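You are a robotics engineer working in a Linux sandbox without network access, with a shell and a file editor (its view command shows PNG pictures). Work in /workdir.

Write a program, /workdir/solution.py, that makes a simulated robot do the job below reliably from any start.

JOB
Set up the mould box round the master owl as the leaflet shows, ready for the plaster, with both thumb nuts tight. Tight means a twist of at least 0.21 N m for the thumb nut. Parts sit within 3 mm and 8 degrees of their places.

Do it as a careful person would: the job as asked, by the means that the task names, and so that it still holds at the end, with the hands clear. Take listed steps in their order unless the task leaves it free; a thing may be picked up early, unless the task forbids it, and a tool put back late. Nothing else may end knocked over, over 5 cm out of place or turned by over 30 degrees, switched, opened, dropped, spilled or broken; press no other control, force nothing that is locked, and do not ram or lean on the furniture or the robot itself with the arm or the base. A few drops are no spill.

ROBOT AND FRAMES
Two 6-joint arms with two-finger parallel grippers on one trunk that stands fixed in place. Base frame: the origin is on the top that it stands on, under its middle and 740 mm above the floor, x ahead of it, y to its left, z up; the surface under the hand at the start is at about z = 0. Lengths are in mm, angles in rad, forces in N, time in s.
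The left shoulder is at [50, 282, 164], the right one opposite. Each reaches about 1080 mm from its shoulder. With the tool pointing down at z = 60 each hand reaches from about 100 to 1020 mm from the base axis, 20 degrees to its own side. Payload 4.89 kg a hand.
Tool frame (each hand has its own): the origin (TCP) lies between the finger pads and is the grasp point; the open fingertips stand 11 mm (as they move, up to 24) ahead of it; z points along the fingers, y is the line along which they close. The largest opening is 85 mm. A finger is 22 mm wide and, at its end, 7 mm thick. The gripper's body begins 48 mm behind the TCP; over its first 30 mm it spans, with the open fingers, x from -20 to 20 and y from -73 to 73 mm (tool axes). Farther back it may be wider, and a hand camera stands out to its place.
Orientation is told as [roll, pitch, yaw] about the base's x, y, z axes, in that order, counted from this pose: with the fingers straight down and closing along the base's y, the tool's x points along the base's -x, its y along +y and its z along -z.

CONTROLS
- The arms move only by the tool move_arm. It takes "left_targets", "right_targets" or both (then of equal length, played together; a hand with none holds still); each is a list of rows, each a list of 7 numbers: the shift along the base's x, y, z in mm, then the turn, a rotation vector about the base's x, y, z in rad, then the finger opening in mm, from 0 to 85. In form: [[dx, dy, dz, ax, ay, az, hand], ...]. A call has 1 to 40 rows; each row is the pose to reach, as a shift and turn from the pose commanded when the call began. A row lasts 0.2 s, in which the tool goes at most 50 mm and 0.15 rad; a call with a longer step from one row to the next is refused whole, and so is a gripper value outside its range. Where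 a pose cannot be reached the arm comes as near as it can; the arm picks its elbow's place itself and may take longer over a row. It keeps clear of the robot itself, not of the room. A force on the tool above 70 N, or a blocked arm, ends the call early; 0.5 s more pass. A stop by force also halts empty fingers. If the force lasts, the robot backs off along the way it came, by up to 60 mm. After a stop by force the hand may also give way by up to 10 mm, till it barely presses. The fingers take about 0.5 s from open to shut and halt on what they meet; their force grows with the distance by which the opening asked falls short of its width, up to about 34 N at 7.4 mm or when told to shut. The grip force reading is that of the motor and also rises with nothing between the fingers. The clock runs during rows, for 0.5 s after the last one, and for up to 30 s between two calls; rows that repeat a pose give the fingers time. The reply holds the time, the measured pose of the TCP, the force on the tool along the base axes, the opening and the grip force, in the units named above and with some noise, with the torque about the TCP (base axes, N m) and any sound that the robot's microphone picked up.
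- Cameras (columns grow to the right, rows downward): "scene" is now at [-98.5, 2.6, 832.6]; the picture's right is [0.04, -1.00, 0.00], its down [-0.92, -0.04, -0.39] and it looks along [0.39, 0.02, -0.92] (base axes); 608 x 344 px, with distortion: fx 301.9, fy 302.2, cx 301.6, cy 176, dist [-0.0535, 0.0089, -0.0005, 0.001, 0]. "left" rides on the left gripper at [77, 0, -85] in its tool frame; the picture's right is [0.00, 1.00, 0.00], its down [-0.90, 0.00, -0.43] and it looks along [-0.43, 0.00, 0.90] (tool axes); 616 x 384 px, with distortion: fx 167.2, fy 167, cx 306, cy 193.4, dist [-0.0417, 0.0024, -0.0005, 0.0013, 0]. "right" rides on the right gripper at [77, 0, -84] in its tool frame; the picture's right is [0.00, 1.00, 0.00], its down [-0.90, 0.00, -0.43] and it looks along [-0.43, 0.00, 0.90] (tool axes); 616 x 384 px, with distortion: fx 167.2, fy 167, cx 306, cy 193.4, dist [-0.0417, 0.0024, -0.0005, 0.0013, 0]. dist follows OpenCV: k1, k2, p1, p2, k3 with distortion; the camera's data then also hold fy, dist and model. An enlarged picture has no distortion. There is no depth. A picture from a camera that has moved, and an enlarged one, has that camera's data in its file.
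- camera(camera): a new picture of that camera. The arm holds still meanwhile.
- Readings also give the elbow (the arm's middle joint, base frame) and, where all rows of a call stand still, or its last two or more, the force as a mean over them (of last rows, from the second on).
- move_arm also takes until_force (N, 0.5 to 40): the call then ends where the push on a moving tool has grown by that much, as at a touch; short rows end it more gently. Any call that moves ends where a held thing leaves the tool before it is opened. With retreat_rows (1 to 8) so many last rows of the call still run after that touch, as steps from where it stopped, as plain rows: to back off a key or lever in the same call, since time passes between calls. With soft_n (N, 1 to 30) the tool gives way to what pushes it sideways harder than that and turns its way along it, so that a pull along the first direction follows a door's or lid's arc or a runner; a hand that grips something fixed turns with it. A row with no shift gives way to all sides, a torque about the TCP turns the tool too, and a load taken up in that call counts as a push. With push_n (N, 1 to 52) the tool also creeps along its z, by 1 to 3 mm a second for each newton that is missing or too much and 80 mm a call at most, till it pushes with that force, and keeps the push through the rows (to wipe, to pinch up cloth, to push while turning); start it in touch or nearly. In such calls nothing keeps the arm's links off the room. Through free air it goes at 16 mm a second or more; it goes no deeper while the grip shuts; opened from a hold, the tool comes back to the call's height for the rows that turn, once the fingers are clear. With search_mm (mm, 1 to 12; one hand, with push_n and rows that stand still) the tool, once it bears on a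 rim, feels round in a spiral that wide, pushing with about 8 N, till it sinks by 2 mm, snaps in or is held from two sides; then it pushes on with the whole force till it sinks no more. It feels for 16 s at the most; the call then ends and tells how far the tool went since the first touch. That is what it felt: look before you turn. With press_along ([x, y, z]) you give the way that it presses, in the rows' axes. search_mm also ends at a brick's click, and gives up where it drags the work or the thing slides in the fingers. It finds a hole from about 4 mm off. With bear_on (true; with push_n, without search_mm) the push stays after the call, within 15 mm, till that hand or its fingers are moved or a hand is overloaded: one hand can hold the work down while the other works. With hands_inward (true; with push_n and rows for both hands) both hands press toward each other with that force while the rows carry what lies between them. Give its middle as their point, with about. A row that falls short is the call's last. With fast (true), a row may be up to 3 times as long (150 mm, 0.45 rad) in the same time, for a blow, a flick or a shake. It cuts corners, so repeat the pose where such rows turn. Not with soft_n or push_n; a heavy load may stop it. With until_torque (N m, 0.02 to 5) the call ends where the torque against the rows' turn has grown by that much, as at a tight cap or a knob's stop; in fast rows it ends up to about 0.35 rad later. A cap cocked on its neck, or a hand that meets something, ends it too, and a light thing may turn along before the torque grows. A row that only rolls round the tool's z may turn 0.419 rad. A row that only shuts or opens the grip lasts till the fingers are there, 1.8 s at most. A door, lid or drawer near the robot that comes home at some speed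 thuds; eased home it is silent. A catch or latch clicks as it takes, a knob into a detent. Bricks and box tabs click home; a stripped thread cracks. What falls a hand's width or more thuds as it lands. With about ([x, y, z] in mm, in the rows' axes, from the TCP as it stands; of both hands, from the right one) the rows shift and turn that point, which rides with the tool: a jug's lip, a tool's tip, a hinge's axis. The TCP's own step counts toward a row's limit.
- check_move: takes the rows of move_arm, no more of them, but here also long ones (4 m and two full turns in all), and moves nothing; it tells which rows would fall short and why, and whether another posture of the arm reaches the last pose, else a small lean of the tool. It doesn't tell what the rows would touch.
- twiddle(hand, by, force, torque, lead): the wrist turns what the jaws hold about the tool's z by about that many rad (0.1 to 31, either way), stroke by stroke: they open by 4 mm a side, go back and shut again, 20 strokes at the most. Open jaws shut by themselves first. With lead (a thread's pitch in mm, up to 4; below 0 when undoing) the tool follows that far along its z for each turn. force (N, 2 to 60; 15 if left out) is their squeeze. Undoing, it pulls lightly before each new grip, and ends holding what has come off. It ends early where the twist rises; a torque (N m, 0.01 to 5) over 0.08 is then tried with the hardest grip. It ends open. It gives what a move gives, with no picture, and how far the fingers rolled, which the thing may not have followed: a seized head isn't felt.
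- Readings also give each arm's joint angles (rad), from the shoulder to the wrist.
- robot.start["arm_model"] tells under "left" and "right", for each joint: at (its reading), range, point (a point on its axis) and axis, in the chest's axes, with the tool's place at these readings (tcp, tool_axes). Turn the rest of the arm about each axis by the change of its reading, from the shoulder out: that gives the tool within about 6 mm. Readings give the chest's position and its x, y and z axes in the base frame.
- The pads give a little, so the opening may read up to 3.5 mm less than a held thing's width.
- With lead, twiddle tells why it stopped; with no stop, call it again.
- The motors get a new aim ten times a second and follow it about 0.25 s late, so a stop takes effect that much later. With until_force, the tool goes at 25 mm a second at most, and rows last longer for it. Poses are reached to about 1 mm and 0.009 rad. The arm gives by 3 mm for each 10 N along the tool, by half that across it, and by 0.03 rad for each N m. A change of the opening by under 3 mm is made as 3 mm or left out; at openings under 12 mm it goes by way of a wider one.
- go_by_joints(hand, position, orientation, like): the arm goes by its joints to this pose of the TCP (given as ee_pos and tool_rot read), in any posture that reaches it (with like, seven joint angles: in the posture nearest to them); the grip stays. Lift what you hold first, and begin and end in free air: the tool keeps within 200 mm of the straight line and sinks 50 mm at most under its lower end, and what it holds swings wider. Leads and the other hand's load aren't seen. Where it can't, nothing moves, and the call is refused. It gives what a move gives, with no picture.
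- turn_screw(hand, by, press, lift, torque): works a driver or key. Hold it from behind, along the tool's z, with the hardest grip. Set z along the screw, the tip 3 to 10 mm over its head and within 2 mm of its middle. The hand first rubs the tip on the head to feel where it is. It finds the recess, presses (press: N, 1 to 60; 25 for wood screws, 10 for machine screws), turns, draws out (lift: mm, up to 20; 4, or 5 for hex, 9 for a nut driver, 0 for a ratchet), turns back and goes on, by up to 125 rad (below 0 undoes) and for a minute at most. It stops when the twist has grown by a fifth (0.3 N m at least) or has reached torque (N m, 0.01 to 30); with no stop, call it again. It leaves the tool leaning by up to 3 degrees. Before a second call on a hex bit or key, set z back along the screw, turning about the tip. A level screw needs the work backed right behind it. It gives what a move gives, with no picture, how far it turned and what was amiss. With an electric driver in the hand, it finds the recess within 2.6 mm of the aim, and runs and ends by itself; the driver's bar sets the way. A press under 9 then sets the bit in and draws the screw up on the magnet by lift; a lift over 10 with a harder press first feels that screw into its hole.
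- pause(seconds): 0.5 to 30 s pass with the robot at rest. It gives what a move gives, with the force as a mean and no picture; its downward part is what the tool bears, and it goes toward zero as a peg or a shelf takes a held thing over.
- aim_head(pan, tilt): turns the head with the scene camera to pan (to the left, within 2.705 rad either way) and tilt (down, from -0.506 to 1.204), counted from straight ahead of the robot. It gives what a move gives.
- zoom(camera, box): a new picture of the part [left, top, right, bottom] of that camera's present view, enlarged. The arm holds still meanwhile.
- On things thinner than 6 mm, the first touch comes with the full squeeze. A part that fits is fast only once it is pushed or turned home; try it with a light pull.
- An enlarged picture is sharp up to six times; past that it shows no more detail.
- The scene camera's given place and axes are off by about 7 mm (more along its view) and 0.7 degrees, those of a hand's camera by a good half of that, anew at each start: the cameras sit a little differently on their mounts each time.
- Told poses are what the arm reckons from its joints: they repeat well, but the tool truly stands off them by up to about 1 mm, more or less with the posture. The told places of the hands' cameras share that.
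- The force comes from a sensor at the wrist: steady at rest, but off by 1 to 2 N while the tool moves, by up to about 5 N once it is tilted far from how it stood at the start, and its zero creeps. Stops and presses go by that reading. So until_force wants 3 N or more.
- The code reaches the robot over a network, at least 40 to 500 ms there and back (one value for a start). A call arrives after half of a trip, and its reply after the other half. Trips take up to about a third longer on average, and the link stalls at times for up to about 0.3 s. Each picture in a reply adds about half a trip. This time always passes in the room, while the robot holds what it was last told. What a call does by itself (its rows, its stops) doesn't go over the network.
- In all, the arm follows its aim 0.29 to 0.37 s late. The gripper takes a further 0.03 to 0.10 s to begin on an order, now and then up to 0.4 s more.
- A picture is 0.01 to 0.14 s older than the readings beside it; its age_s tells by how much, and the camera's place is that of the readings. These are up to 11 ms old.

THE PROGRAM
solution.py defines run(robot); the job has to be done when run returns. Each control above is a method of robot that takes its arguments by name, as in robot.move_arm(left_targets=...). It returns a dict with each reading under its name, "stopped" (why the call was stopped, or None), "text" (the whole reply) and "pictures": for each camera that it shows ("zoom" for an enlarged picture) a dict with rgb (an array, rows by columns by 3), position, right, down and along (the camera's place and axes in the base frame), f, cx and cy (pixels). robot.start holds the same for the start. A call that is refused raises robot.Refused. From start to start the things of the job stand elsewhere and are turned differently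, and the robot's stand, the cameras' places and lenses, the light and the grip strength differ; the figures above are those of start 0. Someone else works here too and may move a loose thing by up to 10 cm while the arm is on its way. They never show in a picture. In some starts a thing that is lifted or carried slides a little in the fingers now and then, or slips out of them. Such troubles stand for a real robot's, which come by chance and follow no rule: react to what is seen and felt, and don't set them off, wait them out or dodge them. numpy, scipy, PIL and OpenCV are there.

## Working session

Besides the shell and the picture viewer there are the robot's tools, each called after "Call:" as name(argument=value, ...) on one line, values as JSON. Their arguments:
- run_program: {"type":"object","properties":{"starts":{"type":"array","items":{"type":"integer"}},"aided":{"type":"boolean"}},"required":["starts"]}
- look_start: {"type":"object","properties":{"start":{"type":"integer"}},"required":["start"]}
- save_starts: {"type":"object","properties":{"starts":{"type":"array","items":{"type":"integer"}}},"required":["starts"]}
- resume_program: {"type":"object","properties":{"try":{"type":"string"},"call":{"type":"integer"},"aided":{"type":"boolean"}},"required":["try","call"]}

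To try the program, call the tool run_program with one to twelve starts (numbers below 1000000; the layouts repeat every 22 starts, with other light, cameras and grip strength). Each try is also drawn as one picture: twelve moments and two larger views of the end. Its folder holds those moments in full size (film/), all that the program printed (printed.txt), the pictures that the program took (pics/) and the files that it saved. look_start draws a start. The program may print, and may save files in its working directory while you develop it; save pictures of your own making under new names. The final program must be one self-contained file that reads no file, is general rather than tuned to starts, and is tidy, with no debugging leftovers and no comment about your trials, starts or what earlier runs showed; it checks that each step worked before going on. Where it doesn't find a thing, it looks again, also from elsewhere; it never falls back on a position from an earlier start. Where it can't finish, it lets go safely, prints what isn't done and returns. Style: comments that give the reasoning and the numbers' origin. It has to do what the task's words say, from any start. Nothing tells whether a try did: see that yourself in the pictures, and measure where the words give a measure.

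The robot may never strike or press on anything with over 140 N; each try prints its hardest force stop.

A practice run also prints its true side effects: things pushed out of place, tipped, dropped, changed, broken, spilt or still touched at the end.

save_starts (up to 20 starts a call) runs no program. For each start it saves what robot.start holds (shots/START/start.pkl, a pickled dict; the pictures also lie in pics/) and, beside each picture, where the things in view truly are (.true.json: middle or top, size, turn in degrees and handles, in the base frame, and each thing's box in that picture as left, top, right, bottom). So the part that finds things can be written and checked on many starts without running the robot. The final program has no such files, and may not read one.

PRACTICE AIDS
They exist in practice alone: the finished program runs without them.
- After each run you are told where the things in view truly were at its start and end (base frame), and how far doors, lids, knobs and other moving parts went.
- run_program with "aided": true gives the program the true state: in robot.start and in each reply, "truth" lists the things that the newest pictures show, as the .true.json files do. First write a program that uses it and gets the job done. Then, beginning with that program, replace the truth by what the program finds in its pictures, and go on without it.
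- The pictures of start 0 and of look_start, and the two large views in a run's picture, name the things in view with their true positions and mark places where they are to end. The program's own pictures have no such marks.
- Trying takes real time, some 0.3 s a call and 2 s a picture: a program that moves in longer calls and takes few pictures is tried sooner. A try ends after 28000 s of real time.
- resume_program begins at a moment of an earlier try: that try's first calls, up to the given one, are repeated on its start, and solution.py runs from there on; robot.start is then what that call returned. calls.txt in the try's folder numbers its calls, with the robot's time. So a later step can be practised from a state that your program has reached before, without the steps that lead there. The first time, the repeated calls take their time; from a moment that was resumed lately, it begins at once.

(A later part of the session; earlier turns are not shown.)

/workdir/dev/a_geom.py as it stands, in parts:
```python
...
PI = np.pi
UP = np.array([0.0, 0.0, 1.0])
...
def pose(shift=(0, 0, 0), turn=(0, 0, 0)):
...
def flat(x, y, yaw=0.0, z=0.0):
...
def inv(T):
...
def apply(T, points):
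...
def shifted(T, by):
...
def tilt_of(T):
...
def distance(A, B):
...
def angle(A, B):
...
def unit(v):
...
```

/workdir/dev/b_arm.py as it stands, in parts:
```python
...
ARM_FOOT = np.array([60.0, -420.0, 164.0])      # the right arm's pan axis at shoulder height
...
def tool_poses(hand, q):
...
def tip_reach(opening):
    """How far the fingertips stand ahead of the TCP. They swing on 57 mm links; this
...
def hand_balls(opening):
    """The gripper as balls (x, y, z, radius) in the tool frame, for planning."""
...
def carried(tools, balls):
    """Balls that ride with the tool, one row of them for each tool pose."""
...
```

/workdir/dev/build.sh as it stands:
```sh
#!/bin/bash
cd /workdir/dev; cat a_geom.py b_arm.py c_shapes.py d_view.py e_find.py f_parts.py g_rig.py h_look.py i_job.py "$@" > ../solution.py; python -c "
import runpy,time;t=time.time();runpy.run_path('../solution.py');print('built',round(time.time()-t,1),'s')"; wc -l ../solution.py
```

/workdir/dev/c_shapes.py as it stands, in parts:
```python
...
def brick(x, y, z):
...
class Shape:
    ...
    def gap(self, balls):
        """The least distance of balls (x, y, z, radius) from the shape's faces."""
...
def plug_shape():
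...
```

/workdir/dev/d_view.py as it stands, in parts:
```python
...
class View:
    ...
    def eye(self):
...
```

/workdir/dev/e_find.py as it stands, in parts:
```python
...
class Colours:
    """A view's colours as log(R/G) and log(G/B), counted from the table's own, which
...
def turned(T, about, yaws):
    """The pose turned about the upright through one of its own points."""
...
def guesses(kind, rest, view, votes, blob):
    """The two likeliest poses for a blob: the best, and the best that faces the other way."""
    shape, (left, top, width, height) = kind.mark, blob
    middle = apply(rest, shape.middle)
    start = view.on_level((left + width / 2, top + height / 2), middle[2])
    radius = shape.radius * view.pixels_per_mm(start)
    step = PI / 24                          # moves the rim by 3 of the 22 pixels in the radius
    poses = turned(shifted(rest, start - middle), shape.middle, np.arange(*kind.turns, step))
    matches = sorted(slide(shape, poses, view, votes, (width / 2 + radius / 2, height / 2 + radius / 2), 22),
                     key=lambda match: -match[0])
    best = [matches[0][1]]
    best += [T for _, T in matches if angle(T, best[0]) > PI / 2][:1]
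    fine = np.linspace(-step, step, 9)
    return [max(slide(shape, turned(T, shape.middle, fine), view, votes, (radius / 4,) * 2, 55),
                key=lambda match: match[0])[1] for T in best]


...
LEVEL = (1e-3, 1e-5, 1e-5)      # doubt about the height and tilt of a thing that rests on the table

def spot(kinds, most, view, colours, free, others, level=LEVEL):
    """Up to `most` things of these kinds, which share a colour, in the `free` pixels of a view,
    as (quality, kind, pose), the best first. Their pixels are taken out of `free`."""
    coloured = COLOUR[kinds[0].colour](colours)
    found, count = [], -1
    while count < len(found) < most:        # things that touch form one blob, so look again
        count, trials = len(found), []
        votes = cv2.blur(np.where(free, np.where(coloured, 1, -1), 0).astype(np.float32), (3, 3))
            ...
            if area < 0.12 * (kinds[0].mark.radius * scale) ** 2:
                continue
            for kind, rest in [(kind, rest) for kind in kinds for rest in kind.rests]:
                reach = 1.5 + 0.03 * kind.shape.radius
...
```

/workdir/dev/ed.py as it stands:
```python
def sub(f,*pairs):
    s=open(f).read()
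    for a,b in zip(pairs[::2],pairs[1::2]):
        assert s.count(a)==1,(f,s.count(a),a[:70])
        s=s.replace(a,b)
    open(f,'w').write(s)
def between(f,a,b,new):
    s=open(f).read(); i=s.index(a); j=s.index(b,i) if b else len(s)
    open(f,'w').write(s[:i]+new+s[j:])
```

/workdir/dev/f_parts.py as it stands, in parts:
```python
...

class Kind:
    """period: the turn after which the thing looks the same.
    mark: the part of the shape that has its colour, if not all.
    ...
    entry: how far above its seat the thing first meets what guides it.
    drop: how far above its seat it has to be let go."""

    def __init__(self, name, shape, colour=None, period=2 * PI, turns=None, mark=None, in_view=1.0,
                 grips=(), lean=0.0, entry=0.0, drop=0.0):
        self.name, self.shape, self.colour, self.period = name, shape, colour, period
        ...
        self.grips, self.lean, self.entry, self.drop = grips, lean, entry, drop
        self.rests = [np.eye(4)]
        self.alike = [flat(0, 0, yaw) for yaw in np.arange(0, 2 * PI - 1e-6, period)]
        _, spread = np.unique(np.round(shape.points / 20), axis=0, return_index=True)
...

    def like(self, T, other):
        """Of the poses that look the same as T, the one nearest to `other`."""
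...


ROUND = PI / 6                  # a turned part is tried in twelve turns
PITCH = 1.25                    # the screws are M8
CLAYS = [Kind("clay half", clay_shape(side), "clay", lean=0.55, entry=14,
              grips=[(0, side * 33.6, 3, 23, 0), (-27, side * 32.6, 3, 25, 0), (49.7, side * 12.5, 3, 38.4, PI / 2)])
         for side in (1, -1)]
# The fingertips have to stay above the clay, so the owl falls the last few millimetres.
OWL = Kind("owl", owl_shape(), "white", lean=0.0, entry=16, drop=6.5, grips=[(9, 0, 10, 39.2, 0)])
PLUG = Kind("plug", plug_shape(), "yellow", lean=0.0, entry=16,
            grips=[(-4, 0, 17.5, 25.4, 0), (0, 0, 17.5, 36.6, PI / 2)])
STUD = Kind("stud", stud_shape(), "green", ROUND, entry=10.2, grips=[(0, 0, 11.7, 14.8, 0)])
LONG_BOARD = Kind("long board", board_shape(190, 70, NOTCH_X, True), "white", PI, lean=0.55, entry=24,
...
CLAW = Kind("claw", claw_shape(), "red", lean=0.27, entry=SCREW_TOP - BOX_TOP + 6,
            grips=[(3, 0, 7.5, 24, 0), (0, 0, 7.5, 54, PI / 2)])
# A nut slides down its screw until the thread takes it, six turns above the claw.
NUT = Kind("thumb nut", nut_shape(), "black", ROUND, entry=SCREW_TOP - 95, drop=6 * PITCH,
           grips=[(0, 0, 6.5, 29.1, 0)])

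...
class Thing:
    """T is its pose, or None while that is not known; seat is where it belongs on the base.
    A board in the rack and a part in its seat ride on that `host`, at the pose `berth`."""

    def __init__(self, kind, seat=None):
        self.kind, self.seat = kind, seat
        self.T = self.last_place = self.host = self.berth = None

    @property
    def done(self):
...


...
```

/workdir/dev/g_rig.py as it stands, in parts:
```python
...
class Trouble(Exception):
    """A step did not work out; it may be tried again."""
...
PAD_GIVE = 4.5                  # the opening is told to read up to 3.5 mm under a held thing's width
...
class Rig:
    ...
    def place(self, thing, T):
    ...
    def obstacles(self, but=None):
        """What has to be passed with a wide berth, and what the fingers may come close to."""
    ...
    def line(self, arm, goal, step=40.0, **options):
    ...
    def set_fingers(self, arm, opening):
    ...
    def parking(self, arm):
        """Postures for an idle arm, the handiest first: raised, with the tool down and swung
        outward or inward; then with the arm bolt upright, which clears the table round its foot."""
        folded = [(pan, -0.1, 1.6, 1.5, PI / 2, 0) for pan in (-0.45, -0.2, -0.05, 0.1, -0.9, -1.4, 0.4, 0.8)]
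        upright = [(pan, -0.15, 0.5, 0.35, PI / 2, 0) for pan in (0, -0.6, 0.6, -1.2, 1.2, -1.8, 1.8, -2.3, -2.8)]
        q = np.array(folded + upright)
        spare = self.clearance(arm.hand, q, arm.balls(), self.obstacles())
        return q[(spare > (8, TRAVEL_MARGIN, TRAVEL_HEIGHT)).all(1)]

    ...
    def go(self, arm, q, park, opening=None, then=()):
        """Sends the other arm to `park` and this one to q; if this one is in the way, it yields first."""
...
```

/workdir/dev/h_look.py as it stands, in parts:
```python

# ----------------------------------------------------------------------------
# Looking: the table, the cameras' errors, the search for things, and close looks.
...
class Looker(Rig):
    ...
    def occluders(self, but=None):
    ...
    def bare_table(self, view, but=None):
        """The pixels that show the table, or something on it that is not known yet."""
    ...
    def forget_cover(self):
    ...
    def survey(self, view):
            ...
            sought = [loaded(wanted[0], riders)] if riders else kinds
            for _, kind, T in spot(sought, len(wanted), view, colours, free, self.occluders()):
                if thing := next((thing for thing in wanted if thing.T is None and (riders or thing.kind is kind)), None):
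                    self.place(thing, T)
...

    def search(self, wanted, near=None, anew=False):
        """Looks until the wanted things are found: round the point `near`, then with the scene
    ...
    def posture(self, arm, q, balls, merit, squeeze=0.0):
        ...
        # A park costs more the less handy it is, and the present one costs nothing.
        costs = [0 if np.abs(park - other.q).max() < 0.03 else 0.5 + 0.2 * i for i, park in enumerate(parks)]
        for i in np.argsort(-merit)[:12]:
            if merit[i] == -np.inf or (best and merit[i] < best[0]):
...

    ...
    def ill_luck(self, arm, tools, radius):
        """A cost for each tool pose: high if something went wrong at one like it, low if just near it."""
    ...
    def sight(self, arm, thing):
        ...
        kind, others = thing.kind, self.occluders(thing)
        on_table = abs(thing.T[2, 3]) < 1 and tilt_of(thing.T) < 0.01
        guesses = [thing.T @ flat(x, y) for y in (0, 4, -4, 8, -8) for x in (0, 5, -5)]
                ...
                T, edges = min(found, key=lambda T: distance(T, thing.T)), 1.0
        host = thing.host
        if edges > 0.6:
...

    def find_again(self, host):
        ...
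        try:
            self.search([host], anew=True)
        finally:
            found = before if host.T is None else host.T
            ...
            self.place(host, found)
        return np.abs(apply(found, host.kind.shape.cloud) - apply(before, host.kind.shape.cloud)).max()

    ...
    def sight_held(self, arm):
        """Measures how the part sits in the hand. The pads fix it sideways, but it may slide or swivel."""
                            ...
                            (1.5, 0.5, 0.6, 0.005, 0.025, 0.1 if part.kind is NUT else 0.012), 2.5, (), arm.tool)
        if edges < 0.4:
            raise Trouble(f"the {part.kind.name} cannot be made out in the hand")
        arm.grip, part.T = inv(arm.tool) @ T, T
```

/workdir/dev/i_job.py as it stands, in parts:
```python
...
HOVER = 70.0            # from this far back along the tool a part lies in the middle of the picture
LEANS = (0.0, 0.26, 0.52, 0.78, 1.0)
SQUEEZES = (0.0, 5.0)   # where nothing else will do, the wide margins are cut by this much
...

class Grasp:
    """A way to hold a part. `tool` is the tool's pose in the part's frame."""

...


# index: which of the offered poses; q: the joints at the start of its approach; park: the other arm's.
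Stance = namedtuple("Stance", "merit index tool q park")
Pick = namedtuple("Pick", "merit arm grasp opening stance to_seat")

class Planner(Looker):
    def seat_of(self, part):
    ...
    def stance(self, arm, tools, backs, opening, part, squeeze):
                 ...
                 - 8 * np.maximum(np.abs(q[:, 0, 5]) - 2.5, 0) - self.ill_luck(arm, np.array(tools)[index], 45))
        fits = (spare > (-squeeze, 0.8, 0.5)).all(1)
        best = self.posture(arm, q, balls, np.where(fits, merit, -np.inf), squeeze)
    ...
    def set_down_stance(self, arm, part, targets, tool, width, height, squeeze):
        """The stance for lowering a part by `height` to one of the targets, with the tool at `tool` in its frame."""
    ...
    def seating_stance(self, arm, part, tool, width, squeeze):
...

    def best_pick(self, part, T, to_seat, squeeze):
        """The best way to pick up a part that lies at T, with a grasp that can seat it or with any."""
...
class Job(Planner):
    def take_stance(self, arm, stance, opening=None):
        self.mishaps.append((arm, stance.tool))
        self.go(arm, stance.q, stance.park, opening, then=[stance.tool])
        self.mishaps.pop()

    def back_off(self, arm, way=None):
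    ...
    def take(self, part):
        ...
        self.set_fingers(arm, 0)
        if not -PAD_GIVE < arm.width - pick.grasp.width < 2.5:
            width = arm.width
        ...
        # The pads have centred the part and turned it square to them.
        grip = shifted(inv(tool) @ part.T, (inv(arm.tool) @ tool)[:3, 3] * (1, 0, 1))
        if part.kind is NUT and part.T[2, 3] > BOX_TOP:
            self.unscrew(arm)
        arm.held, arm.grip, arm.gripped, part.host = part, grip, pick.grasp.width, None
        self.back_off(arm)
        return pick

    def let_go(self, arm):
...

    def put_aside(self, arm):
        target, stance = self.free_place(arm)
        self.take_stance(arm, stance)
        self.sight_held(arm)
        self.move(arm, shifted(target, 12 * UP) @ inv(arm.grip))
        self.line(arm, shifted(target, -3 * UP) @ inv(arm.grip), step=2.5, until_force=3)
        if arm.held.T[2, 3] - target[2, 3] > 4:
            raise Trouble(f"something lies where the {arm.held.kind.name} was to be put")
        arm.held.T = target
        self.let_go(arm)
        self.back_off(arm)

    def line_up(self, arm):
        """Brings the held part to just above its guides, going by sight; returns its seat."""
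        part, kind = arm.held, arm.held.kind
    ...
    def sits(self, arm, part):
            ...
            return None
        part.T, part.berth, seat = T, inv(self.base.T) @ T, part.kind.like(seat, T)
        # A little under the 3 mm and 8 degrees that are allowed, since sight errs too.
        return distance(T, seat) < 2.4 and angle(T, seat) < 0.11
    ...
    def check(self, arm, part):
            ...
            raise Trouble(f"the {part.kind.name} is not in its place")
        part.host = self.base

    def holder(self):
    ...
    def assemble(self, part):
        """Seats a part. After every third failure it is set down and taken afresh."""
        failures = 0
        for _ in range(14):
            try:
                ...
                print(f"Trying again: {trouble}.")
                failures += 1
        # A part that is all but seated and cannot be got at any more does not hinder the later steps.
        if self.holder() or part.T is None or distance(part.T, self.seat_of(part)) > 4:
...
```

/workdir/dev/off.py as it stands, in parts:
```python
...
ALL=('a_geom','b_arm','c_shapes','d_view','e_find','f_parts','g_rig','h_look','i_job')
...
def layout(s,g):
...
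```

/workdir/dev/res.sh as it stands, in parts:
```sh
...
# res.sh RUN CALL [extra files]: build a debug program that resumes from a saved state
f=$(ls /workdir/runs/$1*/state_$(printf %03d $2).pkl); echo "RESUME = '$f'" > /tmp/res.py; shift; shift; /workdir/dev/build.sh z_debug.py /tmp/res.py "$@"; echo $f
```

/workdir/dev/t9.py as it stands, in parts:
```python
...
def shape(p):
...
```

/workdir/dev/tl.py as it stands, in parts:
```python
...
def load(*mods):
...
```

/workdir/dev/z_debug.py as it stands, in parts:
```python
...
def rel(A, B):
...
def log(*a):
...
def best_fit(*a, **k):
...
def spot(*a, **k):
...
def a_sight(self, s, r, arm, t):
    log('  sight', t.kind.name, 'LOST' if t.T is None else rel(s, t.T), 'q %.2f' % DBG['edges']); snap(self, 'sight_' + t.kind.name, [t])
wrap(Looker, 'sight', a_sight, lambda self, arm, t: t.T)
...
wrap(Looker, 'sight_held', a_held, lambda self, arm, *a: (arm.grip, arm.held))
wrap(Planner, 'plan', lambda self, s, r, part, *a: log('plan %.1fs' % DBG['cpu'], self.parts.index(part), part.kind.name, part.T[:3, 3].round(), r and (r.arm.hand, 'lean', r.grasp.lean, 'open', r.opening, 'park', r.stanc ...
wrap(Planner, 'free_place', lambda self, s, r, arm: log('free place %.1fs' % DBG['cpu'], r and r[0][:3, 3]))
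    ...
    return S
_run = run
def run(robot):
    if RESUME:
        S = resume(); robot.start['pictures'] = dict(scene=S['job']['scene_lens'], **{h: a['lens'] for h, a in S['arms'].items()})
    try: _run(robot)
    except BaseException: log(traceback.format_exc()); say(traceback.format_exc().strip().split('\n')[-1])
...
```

View /tmp/a.png

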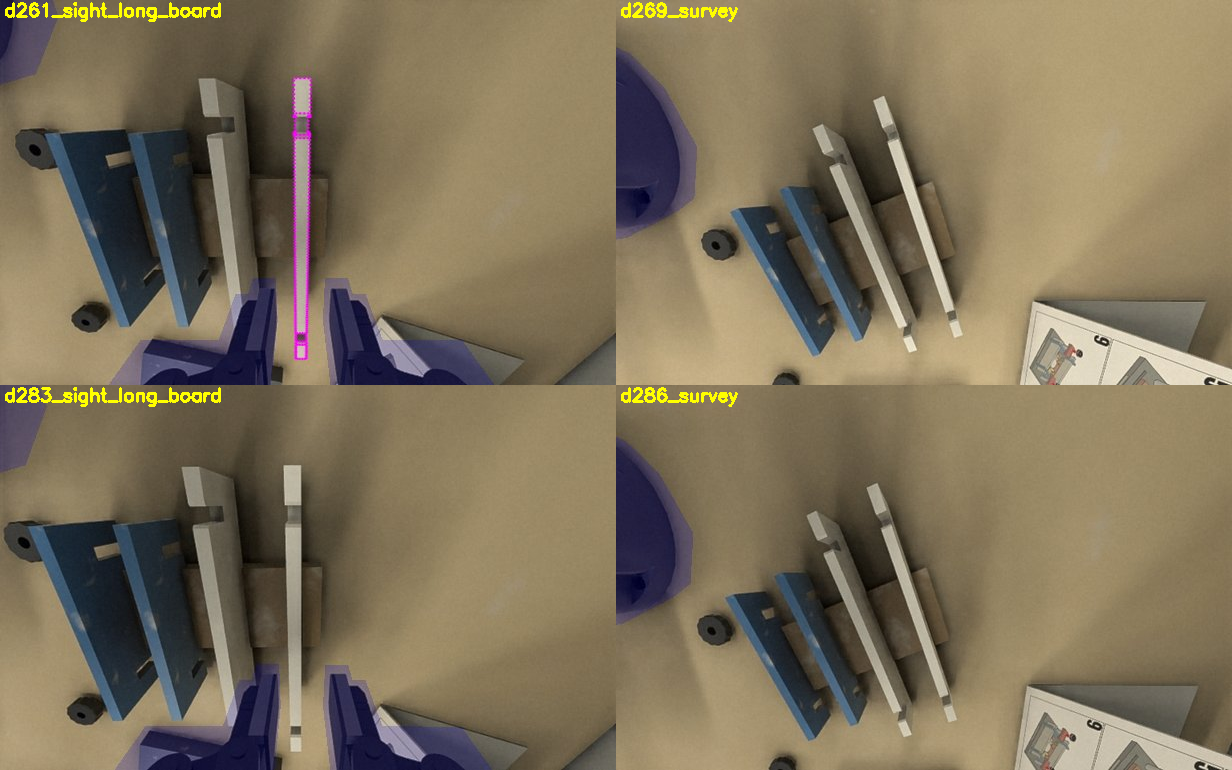

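```bash
cd /workdir/dev; mkdir -p bak1; cp [a-i]_*.py z_debug.py bak1/; cat > /tmp/p.py <<'EOF'
from ed import *
# ---- parts
sub('f_parts.py',
'''    drop: how far above its seat it has to be let go."""
''','''    drop: how far above its seat it has to be let go.
    sides: its own directions that may point down after a fall, the more upright first."""
''',
'grips=(), lean=0.0, entry=0.0, drop=0.0):','grips=(), lean=0.0, entry=0.0, drop=0.0, sides=()):',
'''        self.rests = [np.eye(4)]
''','''        self.rests = [np.eye(4)] + [resting(shape, unit(np.array(down, float))) for down in sides]
''',
'''class Kind:
''','''def resting(shape, down):
    """The pose in which a shape lies on the table with this direction of its own pointing down."""
    T = pose(turn=unit(np.cross(down, -UP) + (1e-6, 0, 0)) * np.arccos(-down[2]))
    return shifted(T, -apply(T, shape.cloud)[:, 2].min() * UP)


class Kind:
''',
'''"clay", lean=0.55, entry=14,''','''"clay", lean=0.55, entry=14, sides=[(0, side, 0), UP],''',
'''PLUG = Kind("plug", plug_shape(), "yellow", lean=0.0, entry=16,
''','''# The plug is the same upside down, so one of its slanting sides stands for both.
PLUG = Kind("plug", plug_shape(), "yellow", entry=16, sides=[(-6.8, 36.6, 0), (1, 0, 0), (-1, 0, 0)],
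''',
'"white", lean=0.0, entry=16','"white", entry=16',
'grips=[(0, 0, 11.7, 14.8, 0)])','sides=[(1, 0, 0), UP], grips=[(0, 0, 11.7, 14.8, 0)])',
'''            grips=[(3, 0, 7.5, 24, 0)''','''            sides=[(0, 1, 0), (0, -1, 0), (1, 0, 0), (-1, 0, 0), UP], grips=[(3, 0, 7.5, 24, 0)''',
'''           grips=[(0, 0, 6.5, 29.1, 0)])''','''           sides=[(6.4, 0, -5.5), (1, 0, 0), UP], grips=[(0, 0, 6.5, 29.1, 0)])''',
'''    A board in the rack and a part in its seat ride on that `host`, at the pose `berth`."""
''','''    A board in the rack and a part in its seat ride on that `host`, at the pose `berth`.
    A part is `upset` once something has happened to it that may have tipped it over."""
''',
'''self.berth = None
''','''self.berth = None
        self.upset = False
''')
# ---- find
sub('e_find.py',
'''    poses = turned(shifted(rest, start - middle), shape.middle, np.arange(*kind.turns, step))
''','''    turns = kind.turns if abs(rest[2, 2]) > 0.99 else (0, 2 * PI)
    poses = turned(shifted(rest, start - middle), shape.middle, np.arange(*turns, step))
''',
'free, others, level=LEVEL):','free, others, upset=False, level=LEVEL):',
'''    """Up to `most` things of these kinds, which share a colour, in the `free` pixels of a view,
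    as (quality, kind, pose), the best first. Their pixels are taken out of `free`."""''',
'''    """Up to `most` things of these kinds, which share a colour, in the `free` pixels of a view,
    as (quality, kind, pose), the best first. Their pixels are taken out of `free`.
    Only things that are `upset` may lie otherwise than upright."""''',
'for rest in kind.rests]','for rest in kind.rests[:None if upset else 1]]')
# ---- rig
sub('g_rig.py','''        folded = [(pan, -0.1, 1.6, 1.5, PI / 2, 0) for pan in (-0.45, -0.2, -0.05, 0.1, -0.9, -1.4, 0.4, 0.8)]
        upright = [(pan, -0.15, 0.5, 0.35, PI / 2, 0) for pan in (0, -0.6, 0.6, -1.2, 1.2, -1.8, 1.8, -2.3, -2.8)]
        q = np.array(folded + upright)
''','''        folded = [(pan, -0.1, 1.6, 1.5, PI / 2, 0) for pan in (-0.45, -0.2, -0.05, 0.1, -0.9, -1.4, 0.4, 0.8)]
        upright = [(pan, -0.15, 0.5, 0.35, PI / 2, 0) for pan in (0, -0.6, 0.6, -1.2, 1.2, -1.8, 1.8, -2.3, -2.8)]
        q = np.array(folded[:6] + upright + folded[6:])
''','''        """Postures for an idle arm, the handiest first: raised, with the tool down and swung
        outward or inward; then with the arm bolt upright, which clears the table round its foot."""''',
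'''        """Postures for an idle arm, the handiest first: raised, with the tool down and swung outward;
        bolt upright, which clears the table round its foot; swung inward, over the other arm's way."""''')
# ---- look
sub('h_look.py',
'''            for _, kind, T in spot(sought, len(wanted), view, colours, free, self.occluders()):
''','''            upset = any(thing.upset for thing in wanted)
            for _, kind, T in spot(sought, len(wanted), view, colours, free, self.occluders(), upset):
''',
'''        costs = [0 if np.abs(park - other.q).max() < 0.03 else 0.5 + 0.2 * i for i, park in enumerate(parks)]
''','''        costs = ((np.abs(parks - other.q).max(1) > 0.03) * (0.5 + 0.2 * np.arange(len(parks)))
                 + self.ill_luck(other, tool_poses(other.hand, parks), 45))
''')
between('h_look.py','        on_table = abs(thing.T[2, 3])','        host = thing.host','''        on_table = abs(apply(thing.T, kind.shape.cloud)[:, 2].min()) < 1
        if on_table:
            T, edges = best_fit(kind.shape, [thing.T], view, (3, 3, *LEVEL, 0.1), 2.5, others)
        else:
            guesses = [thing.T @ flat(x, y) for y in (0, 4, -4, 8, -8) for x in (0, 5, -5)]
            T, edges = best_fit(kind.shape, guesses, view, (3, 3, 0.3, 0.01, 0.003, 0.03), 2.5, others, thing.T)
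        if on_table and (edges < 0.85 or thing.upset):
            free = self.bare_table(view, thing)
            if found := [T for _, _, T in spot([kind], 2, view, Colours(view, free), free, others, thing.upset)]:
                T, edges = min(found, key=lambda T: distance(T, thing.T)), 1.0
''')
sub('h_look.py','''        if edges < 0.4:
            raise Trouble(f"the {part.kind.name} cannot be made out''','''        if edges < 0.62:
            raise Trouble(f"the {part.kind.name} cannot be made out''')
# ---- job
between('i_job.py','class Grasp:','# index: which','''# tool: its pose in the part's frame; offset: how far from the part's middle the fingers are.
Grasp = namedtuple("Grasp", "tool width offset")


def grasps(kind, lean, T, rest):
    """The ways to hold a part that lies at T, with the hand leaning so far about the line along which
    it closes: to seat the part or, if a `rest` is given, to set it down on the table that way up."""
    down, middle = -T[2, :3], kind.shape.middle
    flips = (0,) if kind.period == ROUND and abs(down[2]) > 0.99 else (0, PI)
    for (x, y, height, width, turn), flip, way in itertools.product(kind.grips, flips, {lean, -lean}):
        across = flat(0, 0, turn + flip)[:3, 1]
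        if rest is None:
            along = apply(pose(turn=way * across), -UP)
            tip, floors = np.array([x, y, height], float), [(np.eye(4), height)]
        else:
            along = apply(pose(turn=way * across), unit(down - down @ across * across))
            tip, floors = (x, y, middle[2]) + 6 * along, [(T, 2), (rest, 2)]
        tool = np.eye(4)
        tool[:3, :3] = np.c_[np.cross(across, along), across, along]
        # The open fingers' lowest corner is raised to the least height that it may have.
        ends = apply(tool, brick((-11, 11), (-width / 2 - 15, width / 2 + 15), (0, 0)))
        for lying, least in floors:
            tip = tip + lying[2, :3] * max(least - apply(lying, tip + ends)[:, 2].min(), 0)
        tool[:3, 3] = tip - tip_reach(width) * along
        if all(can_hold(lying @ tool, width) for lying, _ in floors):
            yield Grasp(tool, width, np.linalg.norm((x, y) - middle[:2]))


def can_hold(tool, width):
    """Whether the fingers close about level, within the greatest lean, with the hand above the table."""
    balls = carried(tool[None], hand_balls(width))[0]
    return abs(tool[2, 1]) < 0.2 and -tool[2, 2] > np.cos(1.07) and (balls[:, 2] - balls[:, 3]).min() > 0.5


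''')
between('i_job.py','    def best_pick(','# -------','''    def best_pick(self, part, T, rest, squeeze):
        """The best way to pick up a part that lies at T, for its seat or for the `rest` given."""
        kind, picks = part.kind, []
        for lean in LEANS:
            if (rest is None and lean > kind.lean) or any(pick.merit > 20 for pick in picks):
                break
            for arm, grasp in itertools.product(self.arms.values(), grasps(kind, lean, T, rest)):
                end = self.seating_stance(arm, part, grasp.tool, grasp.width, squeeze) if rest is None else ANYWHERE
                tools = [T @ alike @ grasp.tool for alike in kind.alike if (T @ alike)[2, :3] @ T[2, :3] > 0.99]
                for play in (16, 9) if end else ():
                    opening = grasp.width + play
                    if kind.shape.gap(carried(grasp.tool[None], hand_balls(opening))[0]) < 0.8:
                        continue
                    if start := self.stance(arm, tools, [-HOVER * tool[:3, 2] for tool in tools], opening, part, squeeze):
                        # A part swivels less when it is held upright and near its middle.
                        merit = start.merit + end.merit - 8 * lean - grasp.offset / 20 + (play - 16) / 2
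                        picks.append(Pick(merit, arm, grasp, opening, start, rest is None))
        return max(picks, key=lambda pick: pick.merit, default=None)

    def onward_pick(self, part, T, squeeze):
        """A pick for the seat or, where the part is not upright, one to roll it towards that. A quarter
        turn is made by taking it with the hand leaning one way and setting it down leaning the other."""
        rests = [None] if tilt_of(T) < 0.3 else [rest for rest in part.kind.rests if tilt_of(rest) < tilt_of(T) - 0.3]
        return next(filter(None, (self.best_pick(part, T, rest, squeeze) for rest in rests)), None)

    def plan(self, part):
        """An onward pick or, if there is none, one to move the part as it lies to a better place."""
        as_it_lies = max(part.kind.rests, key=lambda rest: rest[2, :3] @ part.T[2, :3])
        for squeeze in SQUEEZES:
            if pick := self.onward_pick(part, part.T, squeeze) or self.best_pick(part, part.T, as_it_lies, squeeze):
                return pick
        raise Trouble(f"no hand can get at the {part.kind.name}")

    def free_place(self, arm):
        """The nearest free place on the table where the held part can be set down, as upright as
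        the grasp allows, and then be taken onward; with the stance for it."""
        part, tool = arm.held, inv(arm.grip)
        rest = next((rest for rest in part.kind.rests if can_hold(rest @ tool, arm.gripped)), np.eye(4))
        centred = flat(*-apply(rest, part.kind.shape.middle)[:2]) @ rest
        cells = self.cells[::3, ::3].reshape(-1, 3)
        # The hands work freely from about 260 mm off the arms' feet and 160 mm off the mast.
        cells = cells[(np.linalg.norm(np.abs(cells[:, :2]) - np.abs(ARM_FOOT[:2]), axis=1) > 260)
                      & (np.linalg.norm(cells, axis=1) > 160) & (np.abs(cells[:, 1]) < 450) & (cells[:, 0] > 50)]
        poses = np.array([[flat(x, y, yaw) @ centred for yaw in np.arange(12) * PI / 6] for x, y, _ in cells])
        balls = carried(poses.reshape(-1, 4, 4), part.kind.balls)
        gaps = np.minimum(*(boxes.gap(balls) for boxes in self.obstacles())).reshape(len(cells), -1)
        costs = np.linalg.norm(cells - part.T[:3, 3], axis=1) - 12 * np.minimum(gaps.max(1), 45)
        for i in np.argsort(costs)[:40]:
            targets = poses[i][gaps[i] > max(min(gaps[i].max(), 45) - 10, 8)]
            stance = self.set_down_stance(arm, part, targets, tool, arm.gripped, 50, 0) if len(targets) else None
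            if stance and any(self.onward_pick(part, targets[stance.index], squeeze) for squeeze in SQUEEZES):
                return targets[stance.index], stance
        raise Trouble(f"there is no free place for the {part.kind.name}")


''')
sub('i_job.py','''Pick = namedtuple(''','''ANYWHERE = Stance(14, None, None, None, None)       # the merit of a stance on the free table
Pick = namedtuple(''',
'fits = (spare > (-squeeze, 0.8, 0.5)).all(1)','fits = (spare > (-squeeze, 0.8 - squeeze / 5, 0.5)).all(1)',
'''        self.mishaps.append((arm, stance.tool))
        self.go(arm, stance.q, stance.park, opening, then=[stance.tool])
        self.mishaps.pop()
''','''        """If this fails, both arms' postures stay on the list of mishaps."""
        other = self.other(arm)
        self.mishaps += [(arm, stance.tool), (other, tool_poses(other.hand, stance.park)[0])]
        self.go(arm, stance.q, stance.park, opening, then=[stance.tool])
        del self.mishaps[-2:]
''',
'''        grip = shifted(inv(tool) @ part.T, (inv(arm.tool) @ tool)[:3, 3] * (1, 0, 1))
''','''        grip = shifted(inv(pick.grasp.tool), (inv(arm.tool) @ tool)[:3, 3] * (1, 0, 1))
''',
'''        arm.held, arm.grip, arm.gripped, part.host = part, grip, pick.grasp.width, None
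        self.back_off(arm)
        return pick
''','''        T, host, part.host = part.T, part.host, None
        arm.held, arm.grip, arm.gripped = part, grip, pick.grasp.width
        try:
            self.back_off(arm)
        finally:
            if host and not arm.held:       # it may well have slid back into its slot; the next look tells
                part.T, part.host = T, self.rack if host is self.rack else None
        return pick
''')
between('i_job.py','    def put_aside(','    def line_up','''    def put_aside(self, arm):
        """Sets the held part down on the table, by feel where it cannot be made out in the hand."""
        part = arm.held
        target, stance = self.free_place(arm)
        self.take_stance(arm, stance)
        with contextlib.suppress(Trouble):
            self.sight_held(arm)
        self.line(arm, shifted(target, -3 * UP) @ inv(arm.grip), step=2.5, until_force=3)
        part.upset = True
        self.let_go(arm)
        part.T = target
        self.back_off(arm)

''')
sub('i_job.py','''        part.T, part.berth, seat = T, inv(self.base.T) @ T, part.kind.like(seat, T)
''','''        part.T, seat = T, part.kind.like(seat, T)
''','''        part.host = self.base
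''','''        part.host, part.berth = self.base, part.kind.like(part.seat, inv(self.base.T) @ part.T)
''','''        failures = 0
''','''        failures, self.mishaps = 0, []
''','''                failures += 1
''','''                failures, part.upset = failures + 1, True
''')
sub('z_debug.py',"r.grasp.lean","round(float(np.arccos(min(-r.stance.tool[2, 2], 1))), 2)","'seat' if r.to_seat else 'ASIDE'","'seat' if r.to_seat else 'ASIDE', 'down', -part.T[2, :3]")
EOF
PYTHONPATH=.:$PYTHONPATH python /tmp/p.py; cat cov.py; python cov.py 'range(12)'
```

```text
from off import *
load(*ALL)
for s in eval(sys.argv[1]):
    J=layout(s,globals()); out=[]; t0=time.time()
    for part in J.parts:
        if part.T is None: out.append('?'); part.T=J.seat_of(part); continue
        try:
            p=J.plan(part); out.append(p.arm.hand[0].upper()+('%d'%round(p.grasp.lean/.26) if p.grasp.lean else '')+('' if p.to_seat else 'a'))
        except Trouble as e: out.append('FAIL(%s %d %d)'%(part.kind.name,*part.T[:2,3]))
        part.T=J.seat_of(part)
    print(s,' '.join(out),'%.0fs'%(time.time()-t0))Traceback (most recent call last):
  File "/workdir/dev/cov.py", line 8, in <module>
    p=J.plan(part); out.append(p.arm.hand[0].upper()+('%d'%round(p.grasp.lean/.26) if p.grasp.lean else '')+('' if p.to_seat else 'a'))
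                                                                                      ^^^^^^^^^^^^
AttributeError: 'Grasp' object has no attribute 'lean'
```

```bash
cd /workdir/dev; cat > /tmp/p.py <<'EOF'
from ed import *
sub('i_job.py','''                part.T, part.host = T, self.rack if host is self.rack else None
''','''                part.T, part.host = T, host
''')
between('h_look.py','''        try:
            self.search([host]''','        return np.abs(apply(found','''        with contextlib.suppress(Trouble):
            self.search([host], anew=True)
        found = before if host.T is None else host.T
        # Under its load the base looks much the same from both ends; nobody turns it round.
        found = found @ flat(0, 0, PI * (host is self.base and angle(found, before) > PI / 2))
        self.place(host, found)
''')
sub('cov.py',"('%d'%round(p.grasp.lean/.26) if p.grasp.lean else '')","('%d'%round(np.arccos(min(-p.stance.tool[2,2],1))/.26)).strip('0')")
EOF
PYTHONPATH=.:$PYTHONPATH python /tmp/p.py; python cov.py 'range(12)'; cat > cov2.py <<'EOF'
# righting plans for tumbled parts, dropped near their start places
from off import *
load(*ALL)
rng=np.random.default_rng(1); import collections; stat=collections.defaultdict(list)
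for s in eval(sys.argv[1]):
    J=layout(s,globals()); J.forget_cover(); t0=time.time(); out=[]
    for n,part in enumerate(J.parts):
        if part.T is not None and len(part.kind.rests)>1 and n in (0,3,4,6,12,14):
            T0=part.T; k=rng.integers(1,len(part.kind.rests)); rest=part.kind.rests[k]
            for _ in range(50):
                part.T=turned(shifted(rest,apply(T0,part.kind.shape.middle)*(1,1,0)-apply(rest,part.kind.shape.middle)*(1,1,0)+(*rng.normal(0,20,2),0)),part.kind.shape.middle,[rng.uniform(0,7)])[0]
                if min(b.gap(carried(part.T[None],part.kind.balls))[0] for b in J.obstacles(part))>-2: break
            word=''; 
            try:
                for step in range(6):
                    p=J.plan(part); word+=p.arm.hand[0].upper()+'%d'%round(np.arccos(min(-p.stance.tool[2,2],1))/.26)
                    if p.to_seat: break
                    a=p.arm; a.held,a.grip,a.gripped=part,inv(p.grasp.tool),p.grasp.width; part.T=p.stance.tool@a.grip
                    try: T,st=J.free_place(a)
                    finally: a.held=None
                    part.T=T; word+='>%d '%round(tilt_of(T)/1.57)
                else: word+='LOOP'
            except Trouble as e: word+='FAIL(%s)'%str(e)[:14]
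            out.append('%s%d:%s'%(part.kind.name[:4],k,word))
        part.T=J.seat_of(part)
    print(s,' | '.join(out),'%.0fs'%(time.time()-t0),flush=True)
EOF
python cov2.py 'range(12)'
```

```text
0 R L R L R R R R L L R R L L1 R L 9s
1 L R1 R L1a R L R L ? ? ? ? R L R R 6s
2 L L L R L R L L L L L R R R R L 7s
3 R R R L R L R R L L L L R L R ? 6s
4 L R L R L R R1a R L L L L L1 ? L1a R 8s
5 L R R L R L R R L L L L R L R L2a 8s
6 L ? L L1a L R L L L L L L R L R L 6s
7 R R R R L R L R R R R R R L1 ? ? 6s
8 L L R ? L R L ? L L L L L ? R R 5s
9 L L R L L L R L L L L L L ? R R 5s
10 L L L L L L L ? L L L L R ? R R 5s
11 R ? R L R R R L L L L L L L1 L R 6s
0 clay1:L2>0 R0 | plug2:L0>1 R2>0 L0 | stud2:R3>1 R2>0 R0 | stud2:L3>1 L2>0 R0 | claw2:L2>0 R0 | thum2:R0>1 R0>0 R0 11s
1 clay2:L2>1 R2>0 R0 | plug3:L1>1 R2>0 R0 | stud1:L2>0 R0 | stud2:R3>1 L2>0 R0 | claw2:L2>0 R0 | thum1:L0>0 R0 8s
2 clay2:L2>1 L0>1 L2>0 L0 | plug2:R2>0 R0 | stud2:R3>1 R2>0 L0 | stud2:R3>1 R2>0 L0 | claw4:R2>0 R0 | thum1:R1>1 L0>0 L0 14s
3 clay2:L2>1 L2>0 R0 | plug2:L2>0 R0 | stud1:L2>0 R0 | stud2:R3>1 R2>0 R0 | claw3:R2>0 R0 | thum1:L0>0 R0 7s
4 clay2:R3>1 R2>0 R0 | plug1:L2>0 R0 | stud1:R2>0 L0 | stud1:R1>1 R0>1 R2>0 R0 | claw4:R1>1 R0>1 L2>0 R0 | thum3:R3>1 R0>1 R0>0 R0 16s
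5 clay2:L2>1 L2>0 R0 | plug1:L2>0 R0 | stud2:FAIL(no hand can ge) | stud2:R3>1 R2>0 R0 | claw1:L2>0 L0 | thum1:R0>0 R0 9s
6 clay2:L0>2 R2>1 R2>0 R0 | plug2:FAIL(no hand can ge) | stud1:L0>1 L2>0 R0 | stud1:L2>0 L0 | claw1:R2>0 R0 | thum3:L3>1 R2>0 R0 13s
7 clay1:R3>0 R0 | plug3:R2>0 R0 | stud1:L2>0 R0 | stud1:L0>1 R4>0 L0 | claw4:R2>0 R0 4s
8 clay1:R2>0 L0 | stud2:L3>1 L2>0 L0 | stud2:L3>1 L2>0 L0 | claw2:L0>1 L2>0 L0 | thum1:L4>0 R0 10s
9 clay1:R2>0 L0 | plug1:R3>1 L2>0 R0 | stud1:L0>1 R2>0 L0 | stud1:L2>0 L0 | claw2:L0>1 L2>0 L0 | thum3:L3>1 R0>1 R0>0 R0 16s
10 clay2:L2>1 L2>0 R0 | plug2:L2>0 L0 | stud2:R3>1 L2>0 L0 | stud1:L2>0 L0 | claw3:R0>1 L0>1 L2>0 L0 | thum1:R0>0 R0 12s
11 clay1:R2>0 R0 | plug3:L0>1 L2>0 R0 | stud2:L3>1 R2>0 R0 | stud2:R3>1 L0>1 R2>0 R0 | claw1:L2>0 L0 | thum2:L0>1 L0>0 L0 12s
```

```bash
cd /workdir/dev; cat > /tmp/q.py <<'EOF'
from off import *
load(*ALL)
for kind in (NUT,STUD,PLUG,CLAW,CLAYS[0]):
  print(kind.name,[(round(tilt_of(r),2),round(r[2,3],1)) for r in kind.rests])
  for k,T in enumerate(kind.rests[1:],1):
    for lean in LEANS:
        for g in grasps(kind,lean,T,np.eye(4)):
            tip=apply(g.tool,(0,0,tip_reach(g.width)))
            if g.tool[1,1]+g.tool[0,1]>0: print('  ',k,lean,g.width,'tip',tip,'gap %.1f'%kind.shape.gap(carried(g.tool[None],hand_balls(g.width+16))[0]))
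EOF
PYTHONPATH=.:$PYTHONPATH python /tmp/q.py
```

```text
thumb nut [(np.float64(0.0), np.float64(0.0)), (np.float64(0.86), np.float64(6.9)), (np.float64(1.57), np.float64(14.5)), (np.float64(3.14), np.float64(17.4))]
   1 0.0 29.1 tip [ 4.55  0.   10.34] gap 7.6
   1 0.26 29.1 tip [3.39 0.   8.22] gap 7.6
   1 0.52 29.1 tip [1.93 0.   5.68] gap 7.6
   1 0.78 29.1 tip [-0.6   0.    3.65] gap 7.5
   1 1.0 29.1 tip [-2.29  0.    4.01] gap 7.6
   2 0.78 29.1 tip [4.27 0.   9.82] gap 7.6
   2 1.0 29.1 tip [3.24 0.   7.94] gap 7.6
stud [(np.float64(0.0), np.float64(0.0)), (np.float64(1.57), np.float64(7.4)), (np.float64(3.14), np.float64(22.8))]
   1 0.78 14.8 tip [-2.34  0.    9.82] gap 7.8
   1 1.0 14.8 tip [-3.86  0.    7.94] gap 7.7
plug [(np.float64(0.0), np.float64(0.0)), (np.float64(1.57), np.float64(11.2)), (np.float64(1.57), np.float64(18.3)), (np.float64(1.57), np.float64(18.3))]
   1 0.52 36.6 tip [ 1.35 -2.04 11.55] gap 6.2
   1 0.78 36.6 tip [ 1.58 -4.26  9.82] gap 6.0
   2 0.78 25.4 tip [0.27 0.   9.82] gap 8.4
   2 1.0 25.4 tip [-0.76  0.    7.95] gap 8.2
   3 0.52 25.4 tip [-9.21  0.   11.55] gap 5.0
   3 0.78 25.4 tip [-8.27  0.    9.82] gap 5.4
claw [(np.float64(0.0), np.float64(0.0)), (np.float64(1.57), np.float64(11.9)), (np.float64(1.57), np.float64(11.9)), (np.float64(1.57), np.float64(26.9)), (np.float64(1.57), np.float64(26.9)), (np.float64(3.14), np.float64(17.0))]
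   1 0.52 54 tip [ 0.    4.43 11.55] gap 7.7
   1 0.78 54 tip [0.   2.16 9.82] gap 7.7
   2 0.78 54 tip [-0.   -2.16  9.82] gap 7.7
   2 1.0 54 tip [-0.   -0.64  7.94] gap 7.7
   3 0.78 24 tip [7.27 0.   9.82] gap 7.6
   3 1.0 24 tip [6.24 0.   7.94] gap 7.6
   4 0.52 24 tip [-2.21  0.   11.55] gap 7.6
   4 0.78 24 tip [-1.27  0.    9.82] gap 7.6
   4 1.0 24 tip [-0.24  0.    7.94] gap 7.6
clay half [(np.float64(0.0), np.float64(0.0)), (np.float64(1.57), np.float64(45.1)), (np.float64(3.14), np.float64(16.0))]
   1 0.52 38.4 tip [49.7  17.71 11.55] gap 5.1
   1 0.78 38.4 tip [49.7  16.77  9.82] gap 3.7
   1 1.0 38.4 tip [49.7  15.74  7.94] gap 2.7
```

```bash
cd /workdir/dev; cat > /tmp/p.py <<'EOF'
from ed import *
sub('i_job.py','if not -PAD_GIVE < arm.width - pick.grasp.width < 2.5:','if abs(arm.width - pick.grasp.width) > PAD_GIVE:',
'arm.held, arm.grip, arm.gripped = part, grip, pick.grasp.width','arm.held, arm.grip, arm.gripped = part, grip, max(pick.grasp.width, arm.width)')
EOF
PYTHONPATH=.:$PYTHONPATH python /tmp/p.py; cat > y_drop.py <<'EOF'

# ---- development only: lets each part fall once ----
DROP = dict(tilt=TILT, parts=PARTS, done=set())
_back_off = Job.back_off
def back_off(self, arm, way=None):
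    part = arm.held; n = part and self.parts.index(part)
    if part and n in DROP['parts'] and n not in DROP['done']:
        DROP['done'].add(n); rng = np.random.default_rng(int(abs(part.T[0, 3])) + n)
        goal = shifted(arm.tool, -55 * arm.tool[:3, 2]); self.line(arm, goal, step=20)
        if DROP['tilt']:
            tilt = DROP['tilt'] * (0.15 if n in (8, 9, 10, 11) else 1); a = rng.uniform(0, 7)
            goal = goal @ pose(turn=tilt * np.array([np.cos(a), np.sin(a), 0])); self.line(arm, goal)
        log('DROP', n, part.kind.name)
        self.robot.move_arm(**{arm.hand + '_targets': [[0, 0, 10, 0, 0, 0, arm.gripped + 4], [0, 0, 15, 0, 0, 0, arm.gripped + 4], [0, 0, 15, 0, 0, 0, arm.gripped + 4]]})
        self.set_fingers(arm, 0)
    _back_off(self, arm, way)
Job.back_off = back_off
EOF
cat > drop.sh <<'EOF'
#!/bin/bash
# drop.sh TILT PARTS
cd /workdir/dev; sed "s/TILT/$1/; s/PARTS/$2/" y_drop.py > /tmp/y.py; ./build.sh z_debug.py /tmp/y.py
EOF
chmod +x drop.sh; python - <<'EOF'
from ed import *
sub('z_debug.py','_run = run\n','_run = run\n_print = print\ndef print(*a, **k):\n    if not str(a[0]).startswith("Trying"): _print(*a, **k)\n',
"'LOST' if t.T is None else rel(s, t.T), 'q","'LOST' if t.T is None else rel(s, t.T) + str(-t.T[2, :3]), 'q")
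EOF
./drop.sh 0 'range(16)'
```

```text
built 0.5 s
2040 ../solution.py
```

Call:
run_program(starts=[27,30], aided=true)

```text
start 27: the program ran to its end; ended at 329 s after 259 calls; force stops 0; side effects: none; picture: runs/022_start27/film.png
truly, at the start (base frame, mm): mould base middle [359.0, -1.0, 57.0], turned -67.0 degrees; long mould board middle [440.0, 308.0, 41.0], turned -68.0 degrees; short mould board middle [354.0, 273.0, 37.0], turned -68.0 degrees; long mould board middle [482.0, 325.0, 41.0], turned -68.0 degrees; short mould board middle [397.0, 291.0, 37.0], turned -68.0 degrees; clay bed half middle [21.0, -153.0, 8.0], turned 149.0 degrees; clay bed half middle [143.0, -19.0, 8.0], turned -99.0 degrees; master owl middle [266.0, -226.0, 19.0], turned 16.0 degrees; register stud middle [255.0, -361.0, 12.0], turned -179.0 degrees; register stud middle [521.0, -323.0, 12.0], turned -86.0 degrees; register stud middle [349.0, -304.0, 12.0], turned 119.0 degrees; register stud middle [511.0, -248.0, 12.0], turned 36.0 degrees; clamp claw middle [-5.0, -261.0, 9.0], turned -54.0 degrees; clamp claw middle [350.0, -386.0, 9.0], turned 119.0 degrees; thumb nut middle [74.0, 53.0, 9.0], turned -111.0 degrees; thumb nut middle [108.0, 112.0, 9.0], turned 19.0 degrees
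truly, at the end (base frame, mm): mould base middle [359.0, -1.0, 57.0], turned -67.0 degrees; long mould board middle [440.0, 308.0, 41.0], turned -68.0 degrees; short mould board middle [354.0, 273.0, 37.0], turned -68.0 degrees; long mould board middle [482.0, 325.0, 41.0], turned -68.0 degrees; short mould board middle [397.0, 291.0, 37.0], turned -68.0 degrees; clay bed half middle [338.0, -10.0, 30.0], turned -67.0 degrees; clay bed half middle [379.0, 7.0, 30.0], turned -67.0 degrees; master owl middle [354.0, 9.0, 41.0], turned -67.0 degrees; pouring plug middle [379.0, -48.0, 35.0], turned -67.0 degrees; register stud middle [255.0, -361.0, 12.0], turned -179.0 degrees; register stud middle [521.0, -323.0, 12.0], turned -86.0 degrees; register stud middle [349.0, -304.0, 12.0], turned 119.0 degrees; register stud middle [473.0, -212.0, 8.0], turned 48.0 degrees; clamp claw middle [-5.0, -261.0, 9.0], turned -54.0 degrees; clamp claw middle [350.0, -386.0, 9.0], turned 119.0 degrees; thumb nut middle [74.0, 53.0, 9.0], turned -111.0 degrees
Stopped: the stud could not be seated.
Not in place: stud, stud, stud, stud, long board, long board, short board, short board, claw, claw, thumb nut, thumb nut.
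[259] END 329 s xxxx............

start 30: the program ran to its end; ended at 373 s after 228 calls; force stops 0; side effects: none; picture: runs/022_start30/film.png
truly, at the start (base frame, mm): mould base middle [306.0, -55.0, 57.0], turned -90.0 degrees; long mould board middle [389.0, 222.0, 41.0], turned -91.0 degrees; short mould board middle [297.0, 224.0, 37.0], turned -91.0 degrees; long mould board middle [435.0, 221.0, 41.0], turned -91.0 degrees; short mould board middle [343.0, 223.0, 37.0], turned -91.0 degrees; clay bed half middle [275.0, -285.0, 8.0], turned -99.0 degrees; clay bed half middle [75.0, -187.0, 8.0], turned 160.0 degrees; master owl middle [347.0, -422.0, 19.0], turned -176.0 degrees; pouring plug middle [170.0, -374.0, 13.0], turned 99.0 degrees; register stud middle [212.0, -390.0, 12.0], turned 4.0 degrees; register stud middle [430.0, -134.0, 12.0], turned -157.0 degrees; register stud middle [416.0, -3.0, 12.0], turned -93.0 degrees; register stud middle [614.0, -251.0, 12.0], turned -12.0 degrees; clamp claw middle [142.0, -3.0, 9.0], turned -135.0 degrees; clamp claw middle [177.0, -302.0, 9.0], turned 171.0 degrees; thumb nut middle [98.0, 64.0, 9.0], turned 102.0 degrees
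truly, at the end (base frame, mm): mould base middle [306.0, -55.0, 57.0], turned -90.0 degrees; long mould board middle [389.0, 222.0, 41.0], turned -91.0 degrees; short mould board middle [297.0, 224.0, 37.0], turned -91.0 degrees; long mould board middle [435.0, 221.0, 41.0], turned -91.0 degrees; short mould board middle [343.0, 223.0, 37.0], turned -91.0 degrees; clay bed half middle [284.0, -55.0, 30.0], turned -90.0 degrees; clay bed half middle [329.0, -55.0, 30.0], turned -90.0 degrees; master owl middle [306.0, -44.0, 41.0], turned -90.0 degrees; pouring plug middle [194.0, -395.0, 18.0], turned -16.0 degrees; register stud middle [265.0, -388.0, 8.0], turned 104.0 degrees; register stud middle [430.0, -134.0, 12.0], turned -157.0 degrees; register stud middle [416.0, -3.0, 12.0], turned -93.0 degrees; register stud middle [614.0, -251.0, 12.0], turned -12.0 degrees; clamp claw middle [142.0, -3.0, 9.0], turned -135.0 degrees; clamp claw middle [177.0, -302.0, 9.0], turned 171.0 degrees; thumb nut middle [98.0, 64.0, 9.0], turned 102.0 degrees
Stopped: the plug could not be seated.
Not in place: plug, stud, stud, stud, stud, long board, long board, short board, short board, claw, claw, thumb nut, thumb nut.
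[228] END 373 s xxx.............
```

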